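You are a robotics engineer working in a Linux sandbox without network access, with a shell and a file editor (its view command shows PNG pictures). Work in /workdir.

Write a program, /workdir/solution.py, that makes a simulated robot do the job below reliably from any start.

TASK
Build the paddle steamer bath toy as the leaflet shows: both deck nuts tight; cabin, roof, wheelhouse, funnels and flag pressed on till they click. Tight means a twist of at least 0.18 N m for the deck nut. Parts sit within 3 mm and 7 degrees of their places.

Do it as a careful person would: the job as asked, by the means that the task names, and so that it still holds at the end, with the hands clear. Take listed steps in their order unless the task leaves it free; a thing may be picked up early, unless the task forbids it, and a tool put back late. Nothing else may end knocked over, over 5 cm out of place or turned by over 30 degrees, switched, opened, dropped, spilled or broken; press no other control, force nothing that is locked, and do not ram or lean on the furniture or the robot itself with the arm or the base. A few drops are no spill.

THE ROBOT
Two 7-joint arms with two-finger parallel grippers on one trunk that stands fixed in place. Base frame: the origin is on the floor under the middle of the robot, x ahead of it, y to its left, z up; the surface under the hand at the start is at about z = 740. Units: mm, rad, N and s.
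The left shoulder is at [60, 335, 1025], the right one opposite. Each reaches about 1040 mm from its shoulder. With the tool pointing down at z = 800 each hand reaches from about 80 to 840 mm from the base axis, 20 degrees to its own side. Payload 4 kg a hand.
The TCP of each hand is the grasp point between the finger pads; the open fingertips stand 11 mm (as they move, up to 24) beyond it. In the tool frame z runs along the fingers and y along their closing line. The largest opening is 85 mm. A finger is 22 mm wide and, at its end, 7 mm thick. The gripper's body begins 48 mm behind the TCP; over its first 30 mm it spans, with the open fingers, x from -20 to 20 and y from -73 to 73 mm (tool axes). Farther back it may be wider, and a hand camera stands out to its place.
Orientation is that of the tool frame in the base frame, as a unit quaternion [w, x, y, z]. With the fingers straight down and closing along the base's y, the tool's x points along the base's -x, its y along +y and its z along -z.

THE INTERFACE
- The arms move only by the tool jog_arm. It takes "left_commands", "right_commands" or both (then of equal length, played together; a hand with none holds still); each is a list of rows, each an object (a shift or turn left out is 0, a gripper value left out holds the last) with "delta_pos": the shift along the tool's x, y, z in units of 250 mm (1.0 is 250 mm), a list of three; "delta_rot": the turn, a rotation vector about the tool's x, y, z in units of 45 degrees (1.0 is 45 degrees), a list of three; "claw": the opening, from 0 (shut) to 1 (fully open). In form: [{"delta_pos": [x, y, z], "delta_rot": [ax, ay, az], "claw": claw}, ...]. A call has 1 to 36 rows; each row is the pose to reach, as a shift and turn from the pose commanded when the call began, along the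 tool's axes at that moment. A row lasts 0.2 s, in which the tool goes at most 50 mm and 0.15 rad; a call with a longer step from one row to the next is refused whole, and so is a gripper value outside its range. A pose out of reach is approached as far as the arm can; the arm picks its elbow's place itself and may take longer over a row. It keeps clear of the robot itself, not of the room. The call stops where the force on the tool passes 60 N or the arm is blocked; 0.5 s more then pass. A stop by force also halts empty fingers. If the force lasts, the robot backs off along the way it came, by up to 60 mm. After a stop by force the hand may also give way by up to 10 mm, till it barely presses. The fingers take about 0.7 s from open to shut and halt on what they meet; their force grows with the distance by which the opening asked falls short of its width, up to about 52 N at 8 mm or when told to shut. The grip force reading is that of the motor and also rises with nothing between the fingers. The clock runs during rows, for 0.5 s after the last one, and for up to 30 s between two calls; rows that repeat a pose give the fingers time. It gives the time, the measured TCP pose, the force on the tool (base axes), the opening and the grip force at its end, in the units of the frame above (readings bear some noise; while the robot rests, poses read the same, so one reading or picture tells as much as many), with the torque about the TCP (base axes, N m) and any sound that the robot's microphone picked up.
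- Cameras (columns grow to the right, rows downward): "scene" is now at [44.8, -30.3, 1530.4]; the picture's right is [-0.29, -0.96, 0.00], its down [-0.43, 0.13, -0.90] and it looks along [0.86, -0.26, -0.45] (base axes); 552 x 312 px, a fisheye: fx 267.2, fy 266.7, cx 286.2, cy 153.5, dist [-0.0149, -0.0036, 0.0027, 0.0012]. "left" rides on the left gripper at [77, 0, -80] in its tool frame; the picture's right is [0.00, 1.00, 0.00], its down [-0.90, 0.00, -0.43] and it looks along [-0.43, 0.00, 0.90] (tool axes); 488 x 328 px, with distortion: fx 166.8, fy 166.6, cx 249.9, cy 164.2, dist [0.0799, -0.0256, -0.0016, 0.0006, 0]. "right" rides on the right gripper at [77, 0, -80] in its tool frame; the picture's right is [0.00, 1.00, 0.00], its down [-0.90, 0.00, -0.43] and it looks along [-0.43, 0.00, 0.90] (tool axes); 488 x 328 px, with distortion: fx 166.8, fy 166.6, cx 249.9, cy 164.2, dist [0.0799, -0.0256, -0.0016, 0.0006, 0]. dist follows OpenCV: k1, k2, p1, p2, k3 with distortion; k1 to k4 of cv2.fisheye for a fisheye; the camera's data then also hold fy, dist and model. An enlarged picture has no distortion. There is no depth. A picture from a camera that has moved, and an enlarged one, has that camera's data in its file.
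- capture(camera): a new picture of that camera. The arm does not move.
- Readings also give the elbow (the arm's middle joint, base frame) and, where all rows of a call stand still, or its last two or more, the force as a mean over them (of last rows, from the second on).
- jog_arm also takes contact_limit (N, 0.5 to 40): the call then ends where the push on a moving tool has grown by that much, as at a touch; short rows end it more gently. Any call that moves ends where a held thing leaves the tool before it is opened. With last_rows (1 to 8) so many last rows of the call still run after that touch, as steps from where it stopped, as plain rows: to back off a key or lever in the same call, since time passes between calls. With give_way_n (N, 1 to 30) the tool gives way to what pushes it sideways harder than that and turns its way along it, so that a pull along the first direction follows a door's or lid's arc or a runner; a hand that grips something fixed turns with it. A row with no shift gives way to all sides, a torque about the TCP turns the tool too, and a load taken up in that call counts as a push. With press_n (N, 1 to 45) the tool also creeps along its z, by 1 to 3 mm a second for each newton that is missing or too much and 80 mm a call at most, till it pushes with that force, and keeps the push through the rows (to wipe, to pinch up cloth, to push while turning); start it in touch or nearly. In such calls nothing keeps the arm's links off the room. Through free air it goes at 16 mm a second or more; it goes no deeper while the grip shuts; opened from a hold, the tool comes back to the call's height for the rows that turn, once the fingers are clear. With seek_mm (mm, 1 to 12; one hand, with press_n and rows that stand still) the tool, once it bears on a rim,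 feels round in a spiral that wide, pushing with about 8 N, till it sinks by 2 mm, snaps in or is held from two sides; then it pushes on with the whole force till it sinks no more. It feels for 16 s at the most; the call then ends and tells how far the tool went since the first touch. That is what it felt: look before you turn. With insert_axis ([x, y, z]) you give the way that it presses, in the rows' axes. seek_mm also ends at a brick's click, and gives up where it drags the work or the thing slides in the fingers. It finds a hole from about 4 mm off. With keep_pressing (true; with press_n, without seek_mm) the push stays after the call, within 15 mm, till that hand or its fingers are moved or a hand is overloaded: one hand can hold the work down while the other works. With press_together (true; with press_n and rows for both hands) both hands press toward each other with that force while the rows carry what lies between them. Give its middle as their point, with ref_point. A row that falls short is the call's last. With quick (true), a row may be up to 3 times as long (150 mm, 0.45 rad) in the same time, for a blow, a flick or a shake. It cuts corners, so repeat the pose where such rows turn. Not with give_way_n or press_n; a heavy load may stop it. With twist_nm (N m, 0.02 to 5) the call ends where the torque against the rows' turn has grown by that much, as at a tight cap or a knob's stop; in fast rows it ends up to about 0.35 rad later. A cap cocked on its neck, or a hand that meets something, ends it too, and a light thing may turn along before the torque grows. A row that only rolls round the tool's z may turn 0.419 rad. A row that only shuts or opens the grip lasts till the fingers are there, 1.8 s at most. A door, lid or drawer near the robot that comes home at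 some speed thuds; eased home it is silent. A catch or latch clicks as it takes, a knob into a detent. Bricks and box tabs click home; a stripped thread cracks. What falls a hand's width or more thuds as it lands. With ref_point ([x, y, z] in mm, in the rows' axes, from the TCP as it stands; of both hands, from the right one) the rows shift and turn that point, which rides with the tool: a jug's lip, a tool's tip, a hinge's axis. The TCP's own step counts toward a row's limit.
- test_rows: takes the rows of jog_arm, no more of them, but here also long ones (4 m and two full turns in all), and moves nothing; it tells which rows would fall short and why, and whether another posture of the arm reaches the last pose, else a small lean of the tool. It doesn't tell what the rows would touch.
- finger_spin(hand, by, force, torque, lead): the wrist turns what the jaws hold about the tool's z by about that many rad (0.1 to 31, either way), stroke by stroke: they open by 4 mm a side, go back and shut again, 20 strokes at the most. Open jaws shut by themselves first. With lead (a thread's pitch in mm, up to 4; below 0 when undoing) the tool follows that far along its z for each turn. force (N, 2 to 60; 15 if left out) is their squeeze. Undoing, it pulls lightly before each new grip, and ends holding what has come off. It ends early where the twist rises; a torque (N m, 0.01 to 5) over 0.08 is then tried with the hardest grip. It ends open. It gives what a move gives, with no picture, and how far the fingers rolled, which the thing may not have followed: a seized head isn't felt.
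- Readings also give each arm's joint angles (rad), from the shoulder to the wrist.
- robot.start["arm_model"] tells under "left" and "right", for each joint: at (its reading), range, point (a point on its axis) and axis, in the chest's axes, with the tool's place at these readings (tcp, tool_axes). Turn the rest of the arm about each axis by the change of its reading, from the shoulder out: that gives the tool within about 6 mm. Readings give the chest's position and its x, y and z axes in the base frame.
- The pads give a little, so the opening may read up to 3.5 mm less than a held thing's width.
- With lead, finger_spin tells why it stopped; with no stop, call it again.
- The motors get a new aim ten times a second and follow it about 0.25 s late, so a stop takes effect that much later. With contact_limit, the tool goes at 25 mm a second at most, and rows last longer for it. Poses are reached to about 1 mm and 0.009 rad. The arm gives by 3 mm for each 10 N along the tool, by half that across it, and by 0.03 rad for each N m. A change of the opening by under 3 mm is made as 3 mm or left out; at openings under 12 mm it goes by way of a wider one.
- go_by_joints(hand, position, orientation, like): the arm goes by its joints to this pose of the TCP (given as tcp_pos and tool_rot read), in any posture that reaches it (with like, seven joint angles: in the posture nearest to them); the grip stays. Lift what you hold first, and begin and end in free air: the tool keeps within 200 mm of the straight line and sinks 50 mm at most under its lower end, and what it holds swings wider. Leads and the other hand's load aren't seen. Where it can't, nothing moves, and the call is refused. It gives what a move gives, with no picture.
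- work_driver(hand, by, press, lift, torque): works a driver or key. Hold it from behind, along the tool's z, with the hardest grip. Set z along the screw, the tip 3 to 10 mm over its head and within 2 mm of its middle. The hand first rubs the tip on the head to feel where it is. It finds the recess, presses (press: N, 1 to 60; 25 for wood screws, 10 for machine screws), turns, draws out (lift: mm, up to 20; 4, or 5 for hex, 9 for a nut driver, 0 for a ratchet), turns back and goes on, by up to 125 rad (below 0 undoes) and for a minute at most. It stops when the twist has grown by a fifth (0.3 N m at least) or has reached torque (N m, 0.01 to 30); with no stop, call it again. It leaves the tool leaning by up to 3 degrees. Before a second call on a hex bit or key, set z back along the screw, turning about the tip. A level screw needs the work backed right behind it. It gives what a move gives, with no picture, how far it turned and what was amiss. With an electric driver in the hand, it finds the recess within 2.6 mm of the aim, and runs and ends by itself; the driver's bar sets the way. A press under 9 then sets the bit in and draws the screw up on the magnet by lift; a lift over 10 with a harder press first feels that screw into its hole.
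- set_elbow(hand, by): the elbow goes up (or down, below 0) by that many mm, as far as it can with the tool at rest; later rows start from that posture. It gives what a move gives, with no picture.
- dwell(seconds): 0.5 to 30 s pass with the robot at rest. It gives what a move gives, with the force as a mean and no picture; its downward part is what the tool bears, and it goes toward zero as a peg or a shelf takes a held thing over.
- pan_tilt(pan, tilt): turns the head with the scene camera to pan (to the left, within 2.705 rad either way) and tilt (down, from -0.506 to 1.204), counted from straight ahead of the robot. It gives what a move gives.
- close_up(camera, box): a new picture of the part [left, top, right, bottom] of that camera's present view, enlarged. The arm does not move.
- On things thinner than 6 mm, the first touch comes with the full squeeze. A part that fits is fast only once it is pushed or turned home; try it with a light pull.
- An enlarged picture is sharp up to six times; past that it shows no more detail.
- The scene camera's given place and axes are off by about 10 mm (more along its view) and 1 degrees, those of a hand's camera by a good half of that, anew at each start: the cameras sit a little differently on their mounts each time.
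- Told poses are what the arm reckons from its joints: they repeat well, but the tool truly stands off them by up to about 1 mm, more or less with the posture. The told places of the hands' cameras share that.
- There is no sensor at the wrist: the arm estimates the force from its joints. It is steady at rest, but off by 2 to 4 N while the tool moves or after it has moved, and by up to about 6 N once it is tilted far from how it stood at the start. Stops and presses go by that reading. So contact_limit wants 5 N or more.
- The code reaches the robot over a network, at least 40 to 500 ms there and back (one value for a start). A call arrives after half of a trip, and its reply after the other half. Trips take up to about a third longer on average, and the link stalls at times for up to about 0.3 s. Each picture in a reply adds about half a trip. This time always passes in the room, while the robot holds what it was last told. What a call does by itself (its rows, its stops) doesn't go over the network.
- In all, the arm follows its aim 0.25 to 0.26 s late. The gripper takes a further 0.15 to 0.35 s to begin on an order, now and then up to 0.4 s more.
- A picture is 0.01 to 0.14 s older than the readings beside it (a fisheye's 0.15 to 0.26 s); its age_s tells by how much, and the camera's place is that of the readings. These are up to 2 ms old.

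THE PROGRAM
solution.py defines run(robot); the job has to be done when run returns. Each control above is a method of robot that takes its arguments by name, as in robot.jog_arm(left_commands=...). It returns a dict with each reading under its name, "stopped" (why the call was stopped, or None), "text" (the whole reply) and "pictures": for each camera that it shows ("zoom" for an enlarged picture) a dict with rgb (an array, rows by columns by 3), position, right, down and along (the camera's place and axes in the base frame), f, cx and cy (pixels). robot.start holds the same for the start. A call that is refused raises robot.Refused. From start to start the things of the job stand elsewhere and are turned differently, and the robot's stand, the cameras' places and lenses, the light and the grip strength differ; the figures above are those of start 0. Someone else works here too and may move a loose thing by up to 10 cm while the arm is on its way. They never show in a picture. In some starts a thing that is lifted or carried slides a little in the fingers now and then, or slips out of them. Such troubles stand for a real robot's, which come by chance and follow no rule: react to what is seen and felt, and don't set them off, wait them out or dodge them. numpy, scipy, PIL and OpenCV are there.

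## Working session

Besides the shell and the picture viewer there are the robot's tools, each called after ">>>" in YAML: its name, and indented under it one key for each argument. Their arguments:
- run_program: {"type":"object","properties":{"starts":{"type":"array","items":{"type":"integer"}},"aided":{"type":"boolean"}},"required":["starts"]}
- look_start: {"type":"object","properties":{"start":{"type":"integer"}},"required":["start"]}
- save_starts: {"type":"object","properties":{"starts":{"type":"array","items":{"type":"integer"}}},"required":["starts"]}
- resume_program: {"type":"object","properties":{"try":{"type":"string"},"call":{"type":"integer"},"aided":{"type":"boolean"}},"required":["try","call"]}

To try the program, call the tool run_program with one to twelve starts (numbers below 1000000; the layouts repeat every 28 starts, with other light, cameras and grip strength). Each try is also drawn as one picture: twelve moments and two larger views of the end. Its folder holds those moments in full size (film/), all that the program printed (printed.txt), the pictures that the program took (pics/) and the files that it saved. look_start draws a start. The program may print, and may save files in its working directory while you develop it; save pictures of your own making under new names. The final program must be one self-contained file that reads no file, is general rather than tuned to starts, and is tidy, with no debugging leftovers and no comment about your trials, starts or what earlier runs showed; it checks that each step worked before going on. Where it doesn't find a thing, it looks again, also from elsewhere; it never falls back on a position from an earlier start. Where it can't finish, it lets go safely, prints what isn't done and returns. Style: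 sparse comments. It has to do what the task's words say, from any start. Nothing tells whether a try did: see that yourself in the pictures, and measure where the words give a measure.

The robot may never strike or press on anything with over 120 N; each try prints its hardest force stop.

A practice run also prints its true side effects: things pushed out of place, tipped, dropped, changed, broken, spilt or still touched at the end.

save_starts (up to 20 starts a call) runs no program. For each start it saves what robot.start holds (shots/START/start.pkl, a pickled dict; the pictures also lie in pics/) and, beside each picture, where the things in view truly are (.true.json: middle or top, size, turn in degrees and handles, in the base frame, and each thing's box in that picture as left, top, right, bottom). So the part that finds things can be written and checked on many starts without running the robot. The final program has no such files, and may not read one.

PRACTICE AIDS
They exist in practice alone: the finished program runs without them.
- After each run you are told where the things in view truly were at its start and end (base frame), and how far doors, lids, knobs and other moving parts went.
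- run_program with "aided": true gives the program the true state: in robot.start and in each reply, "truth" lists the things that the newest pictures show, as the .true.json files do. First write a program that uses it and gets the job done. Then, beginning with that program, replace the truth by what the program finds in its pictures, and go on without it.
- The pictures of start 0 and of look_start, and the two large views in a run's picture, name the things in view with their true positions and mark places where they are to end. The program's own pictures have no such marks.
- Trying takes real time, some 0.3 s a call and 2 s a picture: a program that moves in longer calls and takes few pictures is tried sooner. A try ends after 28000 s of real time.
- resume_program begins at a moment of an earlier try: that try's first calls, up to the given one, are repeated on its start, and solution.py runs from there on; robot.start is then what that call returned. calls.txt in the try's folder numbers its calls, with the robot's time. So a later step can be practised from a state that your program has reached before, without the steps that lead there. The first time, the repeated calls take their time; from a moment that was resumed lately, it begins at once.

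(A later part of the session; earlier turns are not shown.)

```bash
cd /workdir; cat > tab.py <<'E'
import json,pickle,collections
allt=collections.defaultdict(list)
for s in range(28):
    seen={}
    for c in ['scene','left','right']:
        for t in json.load(open(f'shots/{s}/pics/000_{c}.true.json'))['things']:
            seen[(t['name'],tuple(t.get('centre',t.get('top',[]))))]=t
    for k,t in seen.items():
        allt[t['name']].append((s,t))
for n,l in allt.items():
    print(n)
    for s,t in l:
        print('  ',s,{k:v for k,v in t.items() if k not in('name','box')}.values())
E
python3 tab.py | sed 's/dict_values//; s/\.0//g'
```

```text
steamer hull
   0 ([[652, -35, 770], [296, 90, 60], -9, 0, [740, 800]])
   1 ([[713, 73, 770], [296, 90, 60], 123, 0, [740, 800]])
   2 ([[678, 11, 770], [296, 90, 60], -24, 0, [740, 800]])
   3 ([[698, 144, 770], [296, 90, 60], -55, 0, [740, 800]])
   4 ([[683, -6, 770], [296, 90, 60], 39, 0, [740, 800]])
   5 ([[680, 125, 770], [296, 90, 60], 33, 0, [740, 800]])
   6 ([[673, 36, 770], [296, 90, 60], 139, 0, [740, 800]])
   7 ([[676, 31, 770], [296, 90, 60], 178, 0, [740, 800]])
   8 ([[674, -4, 770], [296, 90, 60], 168, 0, [740, 800]])
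   9 ([[694, -88, 770], [296, 90, 60], 172, 0, [740, 800]])
   10 ([[702, -10, 770], [296, 90, 60], -92, 0, [740, 800]])
   11 ([[715, -34, 770], [296, 90, 60], 79, 0, [740, 800]])
   12 ([[686, 28, 770], [296, 90, 60], -169, 0, [740, 800]])
   13 ([[746, -97, 770], [296, 90, 60], 124, 0, [740, 800]])
   14 ([[716, 21, 770], [296, 90, 60], -91, 0, [740, 800]])
   15 ([[663, 127, 770], [296, 90, 60], -176, 0, [740, 800]])
   16 ([[688, -1, 770], [296, 90, 60], 153, 0, [740, 800]])
   17 ([[665, -96, 770], [296, 90, 60], 158, 0, [740, 800]])
   18 ([[687, 21, 770], [296, 90, 60], -155, 0, [740, 800]])
   19 ([[657, 8, 770], [296, 90, 60], 113, 0, [740, 800]])
   20 ([[680, 104, 770], [296, 90, 60], -15, 0, [740, 800]])
   21 ([[665, -64, 770], [296, 90, 60], -22, 0, [740, 800]])
   22 ([[718, 66, 770], [296, 90, 60], 9, 0, [740, 800]])
   23 ([[690, -14, 770], [296, 90, 60], -75, 0, [740, 800]])
   24 ([[655, 1, 770], [296, 90, 60], 23, 0, [740, 800]])
   25 ([[714, 26, 770], [296, 90, 60], -87, 0, [740, 800]])
   26 ([[680, 4, 770], [296, 90, 60], -8, 0, [740, 800]])
   27 ([[675, -78, 770], [296, 90, 60], -4, 0, [740, 800]])
ballast block
   0 ([[588, 243, 757], [60, 36, 26], -79, 0, [744, 770]])
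   1 ([[578, 348, 757], [60, 36, 26], -93, 0, [744, 770]])
   2 ([[594, 234, 757], [60, 36, 26], -92, 0, [744, 770]])
   3 ([[577, 367, 757], [60, 36, 26], -90, 0, [744, 770]])
   4 ([[610, 209, 757], [60, 36, 26], 174, 0, [744, 770]])
   5 ([[600, 371, 757], [60, 36, 26], -86, 0, [744, 770]])
   6 ([[576, 270, 757], [60, 36, 26], -33, 0, [744, 770]])
   7 ([[583, 174, 753], [60, 36, 26], 72, 0, [740, 766]])
   8 ([[568, 174, 753], [60, 36, 26], -63, 0, [740, 766]])
   9 ([[612, 232, 757], [60, 36, 26], 101, 0, [744, 770]])
   10 ([[572, 209, 757], [60, 36, 26], 89, 0, [744, 770]])
   11 ([[612, 237, 757], [60, 36, 26], -59, 0, [744, 770]])
   12 ([[587, 217, 753], [60, 36, 26], 107, 0, [740, 766]])
   13 ([[565, 174, 757], [60, 36, 26], -85, 0, [744, 770]])
   14 ([[580, 167, 753], [60, 36, 26], 69, 0, [740, 766]])
   15 ([[605, 317, 757], [60, 36, 26], -70, 0, [744, 770]])
   16 ([[601, 269, 757], [60, 36, 26], -81, 0, [744, 770]])
   17 ([[648, 68, 753], [60, 36, 26], -145, 0, [740, 766]])
   18 ([[599, 252, 757], [60, 36, 26], -93, 0, [744, 770]])
   19 ([[597, 282, 757], [60, 36, 26], -88, 0, [744, 770]])
   20 ([[585, 254, 753], [60, 36, 26], -6, 0, [740, 766]])
   21 ([[586, 226, 757], [60, 36, 26], 84, 0, [744, 770]])
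   22 ([[640, 319, 757], [60, 36, 26], -8, 0, [744, 770]])
   23 ([[614, 251, 757], [60, 36, 26], 137, 0, [744, 770]])
   24 ([[580, 157, 753], [60, 36, 26], 169, 0, [740, 766]])
   25 ([[596, 165, 753], [60, 36, 26], 124, 0, [740, 766]])
   26 ([[575, 154, 753], [60, 36, 26], -100, 0, [740, 766]])
   27 ([[571, 105, 753], [60, 36, 26], 23, 0, [740, 766]])
paddle wheel axle
   0 ([[714, 277, 773], [58, 138, 57], -80, 0, [744, 801]])
   1 ([[726, 339, 773], [58, 138, 57], -93, 0, [744, 801]])
   2 ([[742, 226, 773], [58, 138, 57], -92, 0, [744, 801]])
   3 ([[713, 395, 773], [58, 138, 57], -89, 0, [744, 801]])
   4 ([[733, 235, 773], [58, 138, 57], -93, 0, [744, 801]])
   5 ([[748, 380, 773], [58, 138, 57], -86, 0, [744, 801]])
   6 ([[700, 282, 773], [58, 138, 57], -91, 0, [744, 801]])
   7 ([[728, 278, 773], [58, 138, 57], -87, 0, [744, 801]])
   8 ([[745, 217, 771], [58, 138, 57], 164, 2, [740, 802]])
   9 ([[694, 192, 771], [58, 138, 57], -176, 2, [740, 802]])
   10 ([[731, 236, 773], [58, 138, 57], -85, 0, [744, 801]])
   11 ([[747, 216, 773], [58, 138, 57], -91, 0, [744, 801]])
   12 ([[690, 354, 773], [58, 138, 57], 78, 0, [744, 801]])
   13 ([[712, 184, 773], [58, 138, 57], -85, 0, [744, 801]])
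   14 ([[732, 253, 773], [58, 138, 57], -94, 0, [744, 801]])
   15 ([[734, 295, 773], [58, 138, 57], -97, 0, [744, 801]])
   16 ([[743, 238, 771], [58, 138, 57], 152, 2, [740, 802]])
   17 ([[739, 187, 773], [58, 138, 57], -88, 0, [744, 801]])
   18 ([[747, 243, 773], [58, 138, 57], -93, 0, [744, 801]])
   19 ([[745, 285, 773], [58, 138, 57], -88, 0, [744, 801]])
   20 ([[704, 316, 771], [58, 138, 57], 34, 2, [740, 802]])
   21 ([[737, 232, 771], [58, 138, 57], 34, 20, [732, 810]])
   22 ([[769, 332, 773], [58, 138, 57], -93, 0, [744, 801]])
   23 ([[730, 258, 773], [58, 138, 57], -84, 0, [744, 801]])
   24 ([[741, 274, 773], [58, 138, 57], -89, 0, [744, 801]])
   25 ([[730, 266, 771], [58, 138, 57], -169, 2, [740, 802]])
   26 ([[743, 282, 773], [58, 138, 57], -87, 0, [744, 801]])
   27 ([[698, 140, 771], [58, 138, 57], -17, 2, [740, 802]])
steamer deck
   0 ([[699, 376, 754], [280, 90, 20], 1, 0, [744, 764]])
   1 ([[685, 453, 754], [280, 90, 20], -3, 0, [744, 764]])
   2 ([[701, 339, 754], [280, 90, 20], -2, 0, [744, 764]])
   3 ([[665, 506, 754], [280, 90, 20], 1, 0, [744, 764]])
   4 ([[693, 349, 754], [280, 90, 20], -3, 0, [744, 764]])
   5 ([[694, 489, 754], [280, 90, 20], 4, 0, [744, 764]])
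   6 ([[656, 395, 754], [280, 90, 20], -1, 0, [744, 764]])
   7 ([[676, 387, 754], [280, 90, 20], 3, 0, [744, 764]])
   8 ([[684, 382, 754], [280, 90, 20], 0, 0, [744, 764]])
   9 ([[681, 331, 754], [280, 90, 20], 3, 0, [744, 764]])
   10 ([[676, 343, 754], [280, 90, 20], 5, 0, [744, 764]])
   11 ([[703, 329, 754], [280, 90, 20], -1, 0, [744, 764]])
   12 ([[678, 448, 754], [280, 90, 20], -7, 0, [744, 764]])
   13 ([[657, 292, 754], [280, 90, 20], 5, 0, [744, 764]])
   14 ([[693, 368, 754], [280, 90, 20], -4, 0, [744, 764]])
   15 ([[702, 412, 754], [280, 90, 20], -7, 0, [744, 764]])
   16 ([[684, 394, 754], [280, 90, 20], 9, 0, [744, 764]])
   17 ([[688, 297, 754], [280, 90, 20], 2, 0, [744, 764]])
   18 ([[706, 357, 754], [280, 90, 20], -3, 0, [744, 764]])
   19 ([[695, 395, 754], [280, 90, 20], 2, 0, [744, 764]])
   20 ([[675, 474, 754], [280, 90, 20], 0, 0, [744, 764]])
   21 ([[674, 368, 754], [280, 90, 20], 7, 0, [744, 764]])
   22 ([[728, 446, 754], [280, 90, 20], -3, 0, [744, 764]])
   23 ([[672, 364, 754], [280, 90, 20], 6, 0, [744, 764]])
   24 ([[692, 385, 754], [280, 90, 20], 1, 0, [744, 764]])
   25 ([[658, 402, 754], [280, 90, 20], 5, 0, [744, 764]])
   26 ([[691, 391, 754], [280, 90, 20], 3, 0, [744, 764]])
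   27 ([[673, 337, 754], [280, 90, 20], -6, 0, [744, 764]])
steamer mast
   0 ([[716, -401, 793], [12, 12, 98], -90, 0, [744, 842]])
   1 ([[725, -348, 793], [12, 12, 98], -90, 0, [744, 842]])
   2 ([[725, -398, 793], [12, 12, 98], -90, 0, [744, 842]])
   3 ([[725, -298, 793], [12, 12, 98], -90, 0, [744, 842]])
   4 ([[725, -448, 793], [12, 12, 98], -90, 0, [744, 842]])
   5 ([[725, -298, 793], [12, 12, 98], -90, 0, [744, 842]])
   6 ([[714, -405, 793], [12, 12, 98], -92, 0, [744, 842]])
   7 ([[725, -398, 793], [12, 12, 98], -90, 0, [744, 842]])
   8 ([[721, -398, 793], [12, 12, 98], -91, 0, [744, 842]])
   9 ([[725, -448, 793], [12, 12, 98], -90, 0, [744, 842]])
   10 ([[725, -448, 793], [12, 12, 98], -90, 0, [744, 842]])
   11 ([[725, -448, 793], [12, 12, 98], -90, 0, [744, 842]])
   12 ([[725, -348, 793], [12, 12, 98], -90, 0, [744, 842]])
   13 ([[725, -498, 793], [12, 12, 98], -90, 0, [744, 842]])
   14 ([[725, -398, 793], [12, 12, 98], -90, 0, [744, 842]])
   15 ([[725, -298, 793], [12, 12, 98], -90, 0, [744, 842]])
   16 ([[725, -398, 793], [12, 12, 98], -90, 0, [744, 842]])
   17 ([[725, -498, 793], [12, 12, 98], -90, 0, [744, 842]])
   18 ([[717, -452, 793], [12, 12, 98], -91, 0, [744, 842]])
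   19 ([[725, -398, 793], [12, 12, 98], -90, 0, [744, 842]])
   20 ([[725, -298, 793], [12, 12, 98], -90, 0, [744, 842]])
   21 ([[715, -398, 793], [12, 12, 98], -91, 0, [744, 842]])
   22 ([[775, -348, 793], [12, 12, 98], -90, 0, [744, 842]])
   23 ([[716, -401, 793], [12, 12, 98], -89, 0, [744, 842]])
   24 ([[725, -398, 793], [12, 12, 98], -90, 0, [744, 842]])
   25 ([[725, -398, 793], [12, 12, 98], -90, 0, [744, 842]])
   26 ([[724, -389, 793], [12, 12, 98], -94, 0, [744, 842]])
   27 ([[725, -448, 793], [12, 12, 98], -90, 0, [744, 842]])
lookout basket
   0 ([[568, -347, 751], [24, 23, 14], -90, 0, [744, 758]])
   1 ([[577, -294, 751], [24, 23, 14], -90, 0, [744, 758]])
   2 ([[577, -344, 751], [24, 23, 14], -90, 0, [744, 758]])
   3 ([[630, -52, 747], [24, 23, 14], 115, 0, [740, 754]])
   4 ([[694, -448, 751], [24, 23, 14], -93, 0, [744, 758]])
   5 ([[577, -244, 751], [24, 23, 14], -90, 0, [744, 758]])
   6 ([[603, -217, 751], [24, 23, 14], 68, 0, [744, 758]])
   7 ([[590, -311, 751], [24, 23, 14], 160, 0, [744, 758]])
   8 ([[592, -343, 751], [24, 23, 14], 72, 0, [744, 758]])
   9 ([[566, -409, 751], [24, 23, 14], -168, 0, [744, 758]])
   10 ([[591, -313, 751], [24, 23, 14], 180, 0, [744, 758]])
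   11 ([[595, -410, 751], [24, 23, 14], 11, 0, [744, 758]])
   12 ([[577, -294, 751], [24, 23, 14], -90, 0, [744, 758]])
   13 ([[688, -488, 751], [24, 23, 14], 132, 0, [744, 758]])
   14 ([[577, -344, 751], [24, 23, 14], -90, 0, [744, 758]])
   15 ([[577, -244, 751], [24, 23, 14], -90, 0, [744, 758]])
   16 ([[567, -177, 747], [24, 23, 14], -162, 0, [740, 754]])
   17 ([[588, -423, 751], [24, 23, 14], -36, 0, [744, 758]])
   18 ([[600, -387, 751], [24, 23, 14], -87, 0, [744, 758]])
   19 ([[577, -344, 751], [24, 23, 14], -90, 0, [744, 758]])
   20 ([[577, -244, 751], [24, 23, 14], -90, 0, [744, 758]])
   21 ([[572, -275, 751], [24, 23, 14], 174, 0, [744, 758]])
   22 ([[659, -275, 751], [24, 23, 14], -132, 0, [744, 758]])
   23 ([[567, -350, 751], [24, 23, 14], -89, 0, [744, 758]])
   24 ([[567, -220, 751], [24, 23, 14], -71, 0, [744, 758]])
   25 ([[681, -397, 751], [24, 23, 14], -139, 0, [744, 758]])
   26 ([[580, -326, 751], [24, 23, 14], -94, 0, [744, 758]])
   27 ([[660, -444, 751], [24, 23, 14], -93, 0, [744, 758]])
steamer rudder
   0 ([[669, -397, 749], [37, 14, 50], -59, 90, [739, 759]])
   1 ([[598, -346, 771], [37, 14, 50], 0, 2, [745, 796]])
   2 ([[663, -408, 752], [37, 14, 50], 174, 93, [744, 761]])
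   3 ([[560, -294, 751], [37, 14, 50], 58, 98, [737, 766]])
   4 ([[575, -407, 750], [37, 14, 50], 40, 80, [738, 763]])
   5 ([[679, -287, 749], [37, 14, 50], -132, 90, [739, 759]])
   6 ([[661, -401, 749], [37, 14, 50], -158, 90, [739, 759]])
   7 ([[598, -396, 771], [37, 14, 50], 0, 2, [745, 796]])
   8 ([[675, -399, 749], [37, 14, 50], 135, 90, [739, 759]])
   9 ([[598, -446, 771], [37, 14, 50], 0, 2, [745, 796]])
   10 ([[596, -378, 749], [37, 14, 50], -117, 90, [739, 759]])
   11 ([[598, -446, 771], [37, 14, 50], 0, 2, [745, 796]])
   12 ([[598, -346, 771], [37, 14, 50], 0, 2, [745, 796]])
   13 ([[612, -504, 749], [37, 14, 50], -15, 90, [739, 759]])
   14 ([[598, -396, 771], [37, 14, 50], 0, 2, [745, 796]])
   15 ([[572, -1, 745], [37, 14, 50], -50, 90, [735, 755]])
   16 ([[643, -387, 749], [37, 14, 50], -142, 90, [739, 759]])
   17 ([[604, -476, 749], [37, 14, 50], -56, 90, [739, 759]])
   18 ([[590, -447, 771], [37, 14, 50], -1, 2, [745, 796]])
   19 ([[637, -400, 749], [37, 14, 50], 159, 90, [739, 759]])
   20 ([[644, -286, 749], [37, 14, 50], -12, 90, [739, 759]])
   21 ([[584, -333, 750], [37, 14, 50], -131, 80, [738, 763]])
   22 ([[620, -321, 749], [37, 14, 50], -85, 90, [739, 759]])
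   23 ([[613, -396, 749], [37, 14, 50], 37, 90, [739, 759]])
   24 ([[622, -355, 749], [37, 14, 50], -76, 90, [739, 759]])
   25 ([[568, -129, 745], [37, 14, 50], 145, 90, [735, 755]])
   26 ([[598, -379, 771], [37, 14, 50], -4, 2, [745, 797]])
   27 ([[598, -446, 771], [37, 14, 50], 0, 2, [745, 797]])
deck nut
   0 ([[588, -175, 748], [27, 26, 17], 135, 0, [740, 757]])
   0 ([[568, -289, 752], [27, 26, 17], -90, 0, [744, 761]])
   1 ([[571, -159, 752], [27, 26, 17], 6, 0, [744, 761]])
   1 ([[577, -236, 752], [27, 26, 17], -90, 0, [744, 761]])
   2 ([[587, -214, 752], [27, 26, 17], 163, 0, [744, 761]])
   2 ([[593, -290, 752], [27, 26, 17], 50, 0, [744, 761]])
   3 ([[577, -128, 752], [27, 26, 17], -90, 0, [744, 761]])
   3 ([[582, -207, 752], [27, 26, 17], 93, 0, [744, 761]])
   4 ([[584, -193, 748], [27, 26, 17], 115, 0, [740, 757]])
   4 ([[566, -304, 752], [27, 26, 17], -171, 0, [744, 761]])
   5 ([[595, -44, 748], [27, 26, 17], -94, 0, [740, 757]])
   5 ([[776, -298, 752], [27, 26, 17], 81, 0, [744, 761]])
   6 ([[595, -290, 752], [27, 26, 17], 172, 0, [744, 761]])
   6 ([[575, -141, 748], [27, 26, 17], -142, 0, [740, 757]])
   7 ([[577, -228, 752], [27, 26, 17], -90, 0, [744, 761]])
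   7 ([[582, -145, 748], [27, 26, 17], 34, 0, [740, 757]])
   8 ([[589, -135, 748], [27, 26, 17], -26, 0, [740, 757]])
   8 ([[581, -210, 752], [27, 26, 17], 112, 0, [744, 761]])
   9 ([[595, -296, 752], [27, 26, 17], 88, 0, [744, 761]])
   9 ([[669, -440, 752], [27, 26, 17], 164, 0, [744, 761]])
   10 ([[665, -453, 752], [27, 26, 17], -133, 0, [744, 761]])
   10 ([[576, -259, 752], [27, 26, 17], -108, 0, [744, 761]])
   11 ([[574, -187, 748], [27, 26, 17], -78, 0, [740, 757]])
   11 ([[577, -336, 752], [27, 26, 17], -90, 0, [744, 761]])
   12 ([[584, -124, 748], [27, 26, 17], 72, 0, [740, 757]])
   12 ([[580, -212, 752], [27, 26, 17], -60, 0, [744, 761]])
   13 ([[580, -358, 752], [27, 26, 17], 9, 0, [744, 761]])
   13 ([[585, -261, 748], [27, 26, 17], 178, 0, [740, 757]])
   14 ([[575, -139, 748], [27, 26, 17], 83, 0, [740, 757]])
   14 ([[602, -219, 752], [27, 26, 17], 44, 0, [744, 761]])
   15 ([[589, -138, 752], [27, 26, 17], -104, 0, [744, 761]])
   15 ([[595, -198, 752], [27, 26, 17], -164, 0, [744, 761]])
   16 ([[603, -346, 752], [27, 26, 17], 177, 0, [744, 761]])
   16 ([[601, -289, 752], [27, 26, 17], 159, 0, [744, 761]])
   17 ([[682, -505, 752], [27, 26, 17], 5, 0, [744, 761]])
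   17 ([[568, -356, 752], [27, 26, 17], -74, 0, [744, 761]])
   18 ([[572, -279, 752], [27, 26, 17], -91, 0, [744, 761]])
   18 ([[571, -337, 752], [27, 26, 17], -91, 0, [744, 761]])
   19 ([[571, -234, 752], [27, 26, 17], -102, 0, [744, 761]])
   19 ([[577, -286, 752], [27, 26, 17], -90, 0, [744, 761]])
   20 ([[571, -119, 752], [27, 26, 17], 17, 0, [744, 761]])
   20 ([[578, -200, 752], [27, 26, 17], -20, 0, [744, 761]])
   21 ([[597, -206, 752], [27, 26, 17], 51, 0, [744, 761]])
   21 ([[665, -394, 752], [27, 26, 17], -40, 0, [744, 761]])
   22 ([[636, -87, 748], [27, 26, 17], 168, 0, [740, 757]])
   22 ([[640, -223, 752], [27, 26, 17], -29, 0, [744, 761]])
   23 ([[584, -263, 752], [27, 26, 17], 98, 0, [744, 761]])
   23 ([[573, -149, 748], [27, 26, 17], 133, 0, [740, 757]])
   24 ([[606, -145, 748], [27, 26, 17], 64, 0, [740, 757]])
   24 ([[577, -286, 752], [27, 26, 17], -90, 0, [744, 761]])
   25 ([[612, -344, 752], [27, 26, 17], -124, 0, [744, 761]])
   25 ([[594, -287, 752], [27, 26, 17], 106, 0, [744, 761]])
   26 ([[587, -210, 752], [27, 26, 17], -94, 0, [744, 761]])
   26 ([[584, -268, 752], [27, 26, 17], -94, 0, [744, 761]])
   27 ([[577, -278, 752], [27, 26, 17], -90, 0, [744, 761]])
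   27 ([[609, -207, 748], [27, 26, 17], -157, 0, [740, 757]])
steamer cabin
   0 ([[945, -292, 758], [100, 52, 36], 25, 0, [740, 776]])
   1 ([[788, -208, 762], [100, 52, 36], -90, 0, [744, 780]])
   2 ([[788, -258, 762], [100, 52, 36], -90, 0, [744, 780]])
   3 ([[775, -220, 762], [100, 52, 36], 84, 0, [744, 780]])
   4 ([[788, -308, 762], [100, 52, 36], -90, 0, [744, 780]])
   5 ([[788, -158, 762], [100, 52, 36], -90, 0, [744, 780]])
   6 ([[782, -267, 762], [100, 52, 36], -92, 0, [744, 780]])
   7 ([[788, -258, 762], [100, 52, 36], -90, 0, [744, 780]])
   8 ([[880, -299, 758], [100, 52, 36], -81, 0, [740, 776]])
   9 ([[883, -316, 758], [100, 52, 36], 97, 0, [740, 776]])
   10 ([[788, -308, 762], [100, 52, 36], -90, 0, [744, 780]])
   11 ([[788, -308, 762], [100, 52, 36], -90, 0, [744, 780]])
   12 ([[788, -208, 762], [100, 52, 36], -90, 0, [744, 780]])
   13 ([[788, -358, 762], [100, 52, 36], -90, 0, [744, 780]])
   14 ([[788, -258, 762], [100, 52, 36], -90, 0, [744, 780]])
   15 ([[788, -158, 762], [100, 52, 36], -90, 0, [744, 780]])
   16 ([[788, -258, 762], [100, 52, 36], -90, 0, [744, 780]])
   17 ([[788, -358, 762], [100, 52, 36], -90, 0, [744, 780]])
   18 ([[782, -313, 762], [100, 52, 36], -91, 0, [744, 780]])
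   19 ([[788, -258, 762], [100, 52, 36], -90, 0, [744, 780]])
   20 ([[788, -158, 762], [100, 52, 36], -90, 0, [744, 780]])
   21 ([[781, -260, 762], [100, 52, 36], -91, 0, [744, 780]])
   22 ([[838, -208, 762], [100, 52, 36], -90, 0, [744, 780]])
   23 ([[871, -328, 758], [100, 52, 36], 121, 0, [740, 776]])
   24 ([[788, -258, 762], [100, 52, 36], -90, 0, [744, 780]])
   25 ([[788, -258, 762], [100, 52, 36], -90, 0, [744, 780]])
   26 ([[796, -253, 762], [100, 52, 36], -94, 0, [744, 780]])
   27 ([[882, -391, 758], [100, 52, 36], -58, 0, [740, 776]])
cabin roof
   0 ([[731, -298, 754], [100, 52, 21], -22, 0, [744, 765]])
   1 ([[705, -208, 754], [100, 52, 21], -90, 0, [744, 765]])
   2 ([[705, -258, 754], [100, 52, 21], -90, 0, [744, 765]])
   3 ([[705, -158, 754], [100, 52, 21], -90, 0, [744, 765]])
   4 ([[705, -308, 754], [100, 52, 21], -90, 0, [744, 765]])
   5 ([[705, -158, 754], [100, 52, 21], -90, 0, [744, 765]])
   6 ([[699, -264, 754], [100, 52, 21], -92, 0, [744, 765]])
   7 ([[705, -258, 754], [100, 52, 21], -90, 0, [744, 765]])
   8 ([[704, -258, 754], [100, 52, 21], -91, 0, [744, 765]])
   9 ([[705, -308, 754], [100, 52, 21], -90, 0, [744, 765]])
   10 ([[705, -308, 754], [100, 52, 21], -90, 0, [744, 765]])
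   11 ([[705, -308, 754], [100, 52, 21], -90, 0, [744, 765]])
   12 ([[705, -208, 754], [100, 52, 21], -90, 0, [744, 765]])
   13 ([[705, -358, 754], [100, 52, 21], -90, 0, [744, 765]])
   14 ([[705, -258, 754], [100, 52, 21], -90, 0, [744, 765]])
   15 ([[705, -158, 754], [100, 52, 21], -90, 0, [744, 765]])
   16 ([[705, -258, 754], [100, 52, 21], -90, 0, [744, 765]])
   17 ([[694, -412, 754], [100, 52, 21], -50, 0, [744, 765]])
   18 ([[699, -311, 754], [100, 52, 21], -91, 0, [744, 765]])
   19 ([[705, -258, 754], [100, 52, 21], -90, 0, [744, 765]])
   20 ([[705, -158, 754], [100, 52, 21], -90, 0, [744, 765]])
   21 ([[698, -258, 754], [100, 52, 21], -91, 0, [744, 765]])
   22 ([[755, -208, 754], [100, 52, 21], -90, 0, [744, 765]])
   23 ([[730, -295, 754], [100, 52, 21], 6, 0, [744, 765]])
   24 ([[705, -258, 754], [100, 52, 21], -90, 0, [744, 765]])
   25 ([[705, -258, 754], [100, 52, 21], -90, 0, [744, 765]])
   26 ([[713, -248, 754], [100, 52, 21], -94, 0, [744, 765]])
   27 ([[705, -308, 754], [100, 52, 21], -90, 0, [744, 765]])
steamer wheelhouse
   0 ([[789, -382, 757], [28, 32, 26], -76, 0, [744, 770]])
   1 ([[891, -191, 753], [28, 32, 26], -22, 0, [740, 766]])
   2 ([[876, -339, 753], [28, 32, 26], 39, 0, [740, 766]])
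   3 ([[979, -176, 753], [28, 32, 26], 46, 0, [740, 766]])
   4 ([[874, -327, 753], [28, 32, 26], -33, 0, [740, 766]])
   5 ([[866, -224, 753], [28, 32, 26], -7, 0, [740, 766]])
   6 ([[868, -277, 753], [28, 32, 26], -78, 0, [740, 766]])
   7 ([[793, -370, 757], [28, 32, 26], -90, 0, [744, 770]])
   8 ([[783, -285, 757], [28, 32, 26], 108, 0, [744, 770]])
   9 ([[804, -395, 757], [28, 32, 26], -123, 0, [744, 770]])
   10 ([[781, -395, 757], [28, 32, 26], 147, 0, [744, 770]])
   11 ([[862, -385, 753], [28, 32, 26], 117, 0, [740, 766]])
   12 ([[915, -261, 753], [28, 32, 26], -74, 0, [740, 766]])
   13 ([[869, -397, 753], [28, 32, 26], 7, 0, [740, 766]])
   14 ([[793, -370, 757], [28, 32, 26], -90, 0, [744, 770]])
   15 ([[800, -241, 757], [28, 32, 26], 11, 0, [744, 770]])
   16 ([[877, -384, 753], [28, 32, 26], -180, 0, [740, 766]])
   17 ([[867, -373, 753], [28, 32, 26], -11, 0, [740, 766]])
   18 ([[876, -374, 753], [28, 32, 26], -7, 0, [740, 766]])
   19 ([[884, -304, 753], [28, 32, 26], 112, 0, [740, 766]])
   20 ([[861, -221, 753], [28, 32, 26], 174, 0, [740, 766]])
   21 ([[886, -322, 753], [28, 32, 26], 101, 0, [740, 766]])
   22 ([[843, -320, 757], [28, 32, 26], -90, 0, [744, 770]])
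   23 ([[785, -358, 757], [28, 32, 26], -164, 0, [744, 770]])
   24 ([[863, -284, 753], [28, 32, 26], -17, 0, [740, 766]])
   25 ([[900, -378, 753], [28, 32, 26], -97, 0, [740, 766]])
   26 ([[857, -379, 753], [28, 32, 26], -36, 0, [740, 766]])
   27 ([[774, -384, 757], [28, 32, 26], -99, 0, [744, 770]])
steamer funnel
   0 ([[727, -213, 755], [24, 22, 44], -87, 90, [744, 766]])
   0 ([[699, -157, 751], [24, 22, 44], 75, 90, [740, 762]])
   1 ([[720, -290, 755], [24, 22, 44], -14, 90, [744, 766]])
   1 ([[706, -128, 751], [24, 22, 44], 90, 90, [740, 762]])
   2 ([[701, -167, 751], [24, 22, 44], -121, 90, [740, 762]])
   2 ([[618, -155, 751], [24, 22, 44], -73, 90, [740, 762]])
   3 ([[722, -58, 751], [24, 22, 44], 108, 90, [740, 762]])
   3 ([[631, -253, 755], [24, 22, 44], -146, 90, [744, 766]])
   4 ([[635, -278, 766], [24, 22, 44], -90, 0, [744, 788]])
   4 ([[719, -399, 755], [24, 22, 44], -172, 90, [744, 766]])
   5 ([[619, -254, 755], [24, 22, 44], -103, 90, [744, 766]])
   5 ([[735, -240, 755], [24, 22, 44], -62, 90, [744, 766]])
   6 ([[658, -161, 751], [24, 22, 44], 92, 90, [740, 762]])
   6 ([[750, -373, 755], [24, 22, 44], 16, 90, [744, 766]])
   7 ([[674, -368, 755], [24, 22, 44], 65, 90, [744, 766]])
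   7 ([[625, -207, 755], [24, 22, 44], 88, 90, [744, 766]])
   8 ([[645, -240, 755], [24, 22, 44], 14, 90, [744, 766]])
   8 ([[712, -343, 755], [24, 22, 44], -110, 90, [744, 766]])
   9 ([[703, -214, 751], [24, 22, 44], -114, 90, [740, 762]])
   9 ([[733, -400, 755], [24, 22, 44], 119, 90, [744, 766]])
   10 ([[640, -206, 751], [24, 22, 44], 146, 90, [740, 762]])
   10 ([[635, -334, 766], [24, 22, 44], -90, 0, [744, 788]])
   11 ([[731, -401, 755], [24, 22, 44], 4, 90, [744, 766]])
   11 ([[635, -334, 766], [24, 22, 44], -90, 0, [744, 788]])
   12 ([[740, -125, 751], [24, 22, 44], -96, 90, [740, 762]])
   12 ([[690, -303, 755], [24, 22, 44], -168, 90, [744, 766]])
   13 ([[702, -441, 755], [24, 22, 44], 28, 90, [744, 766]])
   13 ([[635, -384, 766], [24, 22, 44], -90, 0, [744, 788]])
   14 ([[640, -155, 751], [24, 22, 44], 89, 90, [740, 762]])
   14 ([[716, -167, 751], [24, 22, 44], -117, 90, [740, 762]])
   15 ([[735, -60, 751], [24, 22, 44], 172, 90, [740, 762]])
   15 ([[637, -62, 751], [24, 22, 44], 73, 90, [740, 762]])
   16 ([[635, -228, 766], [24, 22, 44], -90, 0, [744, 788]])
   16 ([[697, -361, 755], [24, 22, 44], 43, 90, [744, 766]])
   17 ([[648, -324, 755], [24, 22, 44], -75, 90, [744, 766]])
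   17 ([[618, -273, 751], [24, 22, 44], 78, 90, [740, 762]])
   18 ([[723, -391, 755], [24, 22, 44], -41, 90, [744, 766]])
   18 ([[765, -402, 755], [24, 22, 44], 92, 90, [744, 766]])
   19 ([[635, -228, 766], [24, 22, 44], -90, 0, [744, 788]])
   19 ([[711, -346, 755], [24, 22, 44], 60, 90, [744, 766]])
   20 ([[644, -109, 755], [24, 22, 44], -85, 90, [744, 766]])
   20 ([[670, -59, 751], [24, 22, 44], -111, 90, [740, 762]])
   21 ([[753, -340, 755], [24, 22, 44], 103, 90, [744, 766]])
   21 ([[695, -338, 755], [24, 22, 44], -138, 90, [744, 766]])
   22 ([[685, -178, 766], [24, 22, 44], -90, 0, [744, 788]])
   22 ([[719, -110, 751], [24, 22, 44], -79, 90, [740, 762]])
   23 ([[704, -226, 755], [24, 22, 44], -8, 90, [744, 766]])
   23 ([[615, -332, 755], [24, 22, 44], 162, 90, [744, 766]])
   24 ([[624, -212, 755], [24, 22, 44], 89, 90, [744, 766]])
   24 ([[624, -267, 755], [24, 22, 44], -51, 90, [744, 766]])
   25 ([[670, -159, 751], [24, 22, 44], -110, 90, [740, 762]])
   25 ([[635, -284, 766], [24, 22, 44], -90, 0, [744, 788]])
   26 ([[706, -339, 755], [24, 22, 44], -159, 90, [744, 766]])
   26 ([[632, -209, 755], [24, 22, 44], -126, 90, [744, 766]])
   27 ([[671, -205, 751], [24, 22, 44], -36, 90, [740, 762]])
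   27 ([[636, -303, 755], [24, 22, 44], -63, 90, [744, 766]])
mast flag
   0 ([[633, -305, 748], [32, 12, 22], 173, 90, [739, 757]])
   1 ([[630, -255, 748], [32, 12, 22], 171, 90, [739, 757]])
   2 ([[652, -317, 748], [32, 12, 22], -178, 90, [739, 757]])
   3 ([[678, -251, 748], [32, 12, 22], -19, 90, [739, 757]])
   4 ([[676, -395, 748], [32, 12, 22], -153, 90, [739, 757]])
   5 ([[687, -85, 750], [32, 12, 22], -98, 90, [738, 762]])
   6 ([[716, -361, 748], [32, 12, 22], -88, 90, [739, 757]])
   7 ([[642, -152, 744], [32, 12, 22], 89, 90, [735, 753]])
   8 ([[673, -344, 748], [32, 12, 22], 81, 90, [739, 757]])
   9 ([[653, -320, 748], [32, 12, 22], -100, 90, [739, 757]])
   10 ([[650, -390, 755], [32, 12, 22], 0, 0, [744, 766]])
   11 ([[650, -390, 755], [32, 12, 22], 0, 0, [744, 766]])
   12 ([[682, -110, 744], [32, 12, 22], -27, 90, [735, 753]])
   13 ([[624, -426, 748], [32, 12, 22], 35, 90, [739, 757]])
   14 ([[673, -334, 748], [32, 12, 22], -157, 90, [739, 757]])
   15 ([[741, -267, 748], [32, 12, 22], 107, 90, [739, 757]])
   16 ([[669, -163, 744], [32, 12, 22], -48, 90, [735, 753]])
   17 ([[614, -377, 748], [32, 12, 22], 116, 90, [739, 757]])
   18 ([[641, -300, 748], [32, 12, 22], 163, 90, [739, 757]])
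   19 ([[671, -179, 744], [32, 12, 22], -179, 90, [735, 753]])
   20 ([[749, -243, 748], [32, 12, 22], 16, 90, [739, 757]])
   21 ([[609, -280, 748], [32, 12, 22], 10, 90, [739, 757]])
   22 ([[710, -313, 748], [32, 12, 22], 149, 90, [739, 757]])
   23 ([[665, -353, 748], [32, 12, 22], -89, 90, [739, 757]])
   24 ([[662, -333, 748], [32, 12, 22], 31, 90, [739, 757]])
   25 ([[741, -346, 748], [32, 12, 22], 151, 90, [739, 757]])
   26 ([[661, -325, 748], [32, 12, 22], 56, 90, [739, 757]])
   27 ([[643, -264, 748], [32, 12, 22], -156, 90, [739, 757]])
green toy tray
   0 ([[676, -313, 760], [240, 290, 40], -90, 0, [740, 780]])
   1 ([[685, -260, 760], [240, 290, 40], -90, 0, [740, 780]])
   3 ([[685, -210, 760], [240, 290, 40], -90, 0, [740, 780]])
   9 ([[685, -360, 760], [240, 290, 40], -90, 0, [740, 780]])
   10 ([[685, -360, 760], [240, 290, 40], -90, 0, [740, 780]])
   12 ([[685, -260, 760], [240, 290, 40], -90, 0, [740, 780]])
   13 ([[685, -410, 760], [240, 290, 40], -90, 0, [740, 780]])
   14 ([[685, -310, 760], [240, 290, 40], -90, 0, [740, 780]])
   16 ([[685, -310, 760], [240, 290, 40], -90, 0, [740, 780]])
   17 ([[685, -410, 760], [240, 290, 40], -90, 0, [740, 780]])
   18 ([[678, -363, 760], [240, 290, 40], -91, 0, [740, 780]])
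   19 ([[685, -310, 760], [240, 290, 40], -90, 0, [740, 780]])
   20 ([[685, -210, 760], [240, 290, 40], -90, 0, [740, 780]])
   21 ([[677, -309, 760], [240, 290, 40], -91, 0, [740, 780]])
   22 ([[735, -260, 760], [240, 290, 40], -90, 0, [740, 780]])
   23 ([[674, -314, 760], [240, 290, 40], -89, 0, [740, 780]])
   25 ([[685, -310, 760], [240, 290, 40], -90, 0, [740, 780]])
   26 ([[690, -299, 760], [240, 290, 40], -94, 0, [740, 780]])
   27 ([[685, -360, 760], [240, 290, 40], -90, 0, [740, 780]])
grey toy tray
   2 ([[700, 287, 745], [240, 290, 11], -92, 0, [740, 751]])
   4 ([[691, 297, 745], [240, 290, 11], -93, 0, [740, 751]])
   5 ([[699, 437, 745], [240, 290, 11], -86, 0, [740, 751]])
   6 ([[656, 343, 745], [240, 290, 11], -91, 0, [740, 751]])
   7 ([[680, 335, 745], [240, 290, 11], -87, 0, [740, 751]])
   8 ([[685, 331, 745], [240, 290, 11], -90, 0, [740, 751]])
   11 ([[703, 277, 745], [240, 290, 11], -91, 0, [740, 751]])
   15 ([[696, 360, 745], [240, 290, 11], -97, 0, [740, 751]])
   24 ([[694, 333, 745], [240, 290, 11], -89, 0, [740, 751]])
```

```bash
cd /workdir; cat > solution.py <<'E'
def run(robot):
    r = robot.close_up(camera="scene", box=[228, 95, 325, 150])
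    print(r["text"]); print({k:v for k,v in r["pictures"]["zoom"].items() if k!='rgb'}, r["pictures"]["zoom"]["rgb"].shape)
    rows=[{"delta_pos":[0,0.2*i,0]} for i in range(1,6)]
    r=robot.jog_arm(left_commands=rows)
    print(r["text"], r.keys(), r["pictures"].keys())
    r = robot.close_up(camera="scene", box=[228, 95, 325, 150])
    r = robot.close_up(camera="scene", box=[228, 125, 325, 180])
    r = robot.close_up(camera="scene", box=[230, 98, 280, 140])
    r = robot.close_up(camera="scene", box=[150, 170, 240, 240])
    r = robot.close_up(camera="scene", box=[225, 170, 315, 230])
    r = robot.close_up(camera="scene", box=[315, 160, 405, 240])
E
python3 - <<'E'
from PIL import Image
import pickle,numpy as np
for k in range(2):
    ims=[pickle.load(open(f'/workdir/shots/{s}/start.pkl','rb'))['pictures']['scene']['rgb'] for s in range(14*k,14*k+14)]
    ims.append(ims[0]*0)
    Image.fromarray(np.vstack([np.hstack(ims[i*3:i*3+3]) for i in range(5)])).save(f'/workdir/pics/all{k}.png')
E
```

```text
(no output)
```

>>> run_program:
  starts: [1]
  aided: true

```text
start 1: the program ran to its end; ended at 4 s after 8 calls; force stops 0; side effects: none; picture: runs/004_start1/film.png
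truly, at the start (base frame, mm): steamer hull middle [713.0, 73.0, 770.0], turned 123.0 degrees; ballast block middle [578.0, 348.0, 757.0], turned -93.0 degrees; paddle wheel axle middle [726.0, 339.0, 773.0], turned -93.0 degrees; steamer deck middle [685.0, 453.0, 754.0], turned -3.0 degrees; steamer mast middle [725.0, -348.0, 793.0], turned -90.0 degrees; lookout basket middle [577.0, -294.0, 751.0], turned -90.0 degrees; steamer rudder middle [598.0, -346.0, 771.0], turned 0.0 degrees; deck nut middle [571.0, -159.0, 752.0], turned 6.0 degrees; deck nut middle [577.0, -236.0, 752.0], turned -90.0 degrees; steamer cabin middle [788.0, -208.0, 762.0], turned -90.0 degrees; cabin roof middle [705.0, -208.0, 754.0], turned -90.0 degrees; steamer wheelhouse middle [891.0, -191.0, 753.0], turned -22.0 degrees; steamer funnel middle [720.0, -290.0, 755.0], turned -14.0 degrees; steamer funnel middle [706.0, -128.0, 751.0], turned 90.0 degrees; mast flag middle [630.0, -255.0, 748.0], turned 171.0 degrees; green toy tray middle [685.0, -260.0, 760.0], turned -90.0 degrees
truly, at the end (base frame, mm): steamer hull middle [713.0, 73.0, 770.0], turned 123.0 degrees; ballast block middle [578.0, 348.0, 757.0], turned -93.0 degrees; paddle wheel axle middle [726.0, 339.0, 773.0], turned -93.0 degrees; steamer deck middle [685.0, 453.0, 754.0], turned -3.0 degrees; steamer mast middle [725.0, -348.0, 793.0], turned -90.0 degrees; lookout basket middle [577.0, -294.0, 751.0], turned -90.0 degrees; steamer rudder middle [598.0, -346.0, 771.0], turned 0.0 degrees; deck nut middle [571.0, -159.0, 752.0], turned 6.0 degrees; deck nut middle [577.0, -236.0, 752.0], turned -90.0 degrees; steamer cabin middle [788.0, -208.0, 762.0], turned -90.0 degrees; cabin roof middle [705.0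, -208.0, 754.0], turned -90.0 degrees; steamer wheelhouse middle [891.0, -191.0, 753.0], turned -22.0 degrees; steamer funnel middle [720.0, -290.0, 755.0], turned -14.0 degrees; steamer funnel middle [706.0, -128.0, 751.0], turned 90.0 degrees; mast flag middle [630.0, -255.0, 748.0], turned 171.0 degrees; green toy tray middle [685.0, -260.0, 760.0], turned -90.0 degrees
5.52 times; it has an f, cx and cy of its own
{'position': array([4.1700e+01, 1.0000e-01, 1.5087e+03]), 'right': array([ 7.e-04, -1.e+00,  0.e+00]), 'down': array([-6.242e-01, -5.000e-04, -7.813e-01]), 'along': array([ 7.813e-01,  5.000e-04, -6.242e-01]), 'f': 1474.8, 'cx': 332.0, 'cy': 452.8, 'age_s': 0.246} (552, 552, 3)
time: 3.0
left_tcp_pos: [440.1, 383.5, 1087.5]
left_tool_rot: [0.0, 0.0, 1.0, 0.0]
left_wrist_force: [0.2, 2.8, 1.9]
left_ft_torque: [-0.25, 0.19, -0.17]
left_opening: 85.1
left_gripper_force: 0.0
left_joint angles: [-0.826, 0.278, -0.902, 1.511, 0.218, 1.457, 3.058]
left_elbow: [129.0, 416.0, 1431.1]
right_tcp_pos: [518.6, -262.0, 996.0]
right_tool_rot: [0.0, -0.001, 1.0, 0.001]
right_wrist_force: [1.2, 1.2, 0.5]
right_ft_torque: [-0.23, 0.16, 0.06]
right_opening: 85.1
right_gripper_force: 0.1
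right_joint angles: [-0.517, 0.696, -1.204, 1.478, 0.651, 1.412, 2.433]
right_elbow: [286.0, -468.8, 1350.9]
left joints allow a turn about the tool's z of: [0.873, -6.283]
chest position: [0.0, 0.1, 1024.9]
chest axes: [[1.0, 0.0, 0.0], [0.0, 1.0, 0.0], [0.0, 0.0, 1.0]]
head pan, tilt: [0.0, 0.674] dict_keys(['stopped', 'text', 'time', 'left_tcp_pos', 'left_tool_rot', 'left_wrist_force', 'left_ft_torque', 'left_opening', 'left_gripper_force', 'left_joint angles', 'left_elbow', 'right_tcp_pos', 'right_tool_rot', 'right_wrist_force', 'right_ft_torque', 'right_opening', 'right_gripper_force', 'right_joint angles', 'right_elbow', "left joints allow a turn about the tool's z of", 'chest position', 'chest axes', 'head pan, tilt', 'truth', 'pictures']) dict_keys([])
```

```bash
cd /workdir; ls -R runs/004_start1; cat runs/004_start1/calls.txt; head -c 600 runs/004_start1/printed.txt
```

```text
runs/004_start1:
calls.txt
film
film.png
pics
printed.txt
solution.py

runs/004_start1/film:
00_0s.png
01_0s.png
02_0s.png
03_0s.png
04_0s.png
05_0s.png
06_4s.png
07_4s.png
08_4s.png
09_4s.png
10_4s.png
11_4s.png

runs/004_start1/pics:
000_left.json
000_left.png
000_right.json
000_right.png
000_scene.json
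000_scene.png
001_zoom.json
001_zoom.png
003_zoom.json
003_zoom.png
004_zoom.json
004_zoom.png
005_zoom.json
005_zoom.png
006_zoom.json
006_zoom.png
007_zoom.json
007_zoom.png
008_zoom.json
008_zoom.png
1 0.1 s close_up
2 3.0 s jog_arm
3 3.1 s close_up
4 3.2 s close_up
5 3.4 s close_up
6 3.5 s close_up
7 3.6 s close_up
8 3.8 s close_up
5.52 times; it has an f, cx and cy of its own
{'position': array([4.1700e+01, 1.0000e-01, 1.5087e+03]), 'right': array([ 7.e-04, -1.e+00,  0.e+00]), 'down': array([-6.242e-01, -5.000e-04, -7.813e-01]), 'along': array([ 7.813e-01,  5.000e-04, -6.242e-01]), 'f': 1474.8, 'cx': 332.0, 'cy': 452.8, 'age_s': 0.246} (552, 552, 3)
time: 3.0
left_tcp_pos: [440.1, 383.5, 1087.5]
left_tool_rot: [0.0, 0.0, 1.0, 0.0]
left_wrist_force: [0.2, 2.8, 1.9]
left_ft_torque: [-0.25, 0.19, -0.17]
left_opening: 85.1
left_gripper_force: 0.0
left_joint angles: [-0.826, 0.278, -0.902, 1.511, 0.218, 1.457, 3.058]
left_el
```

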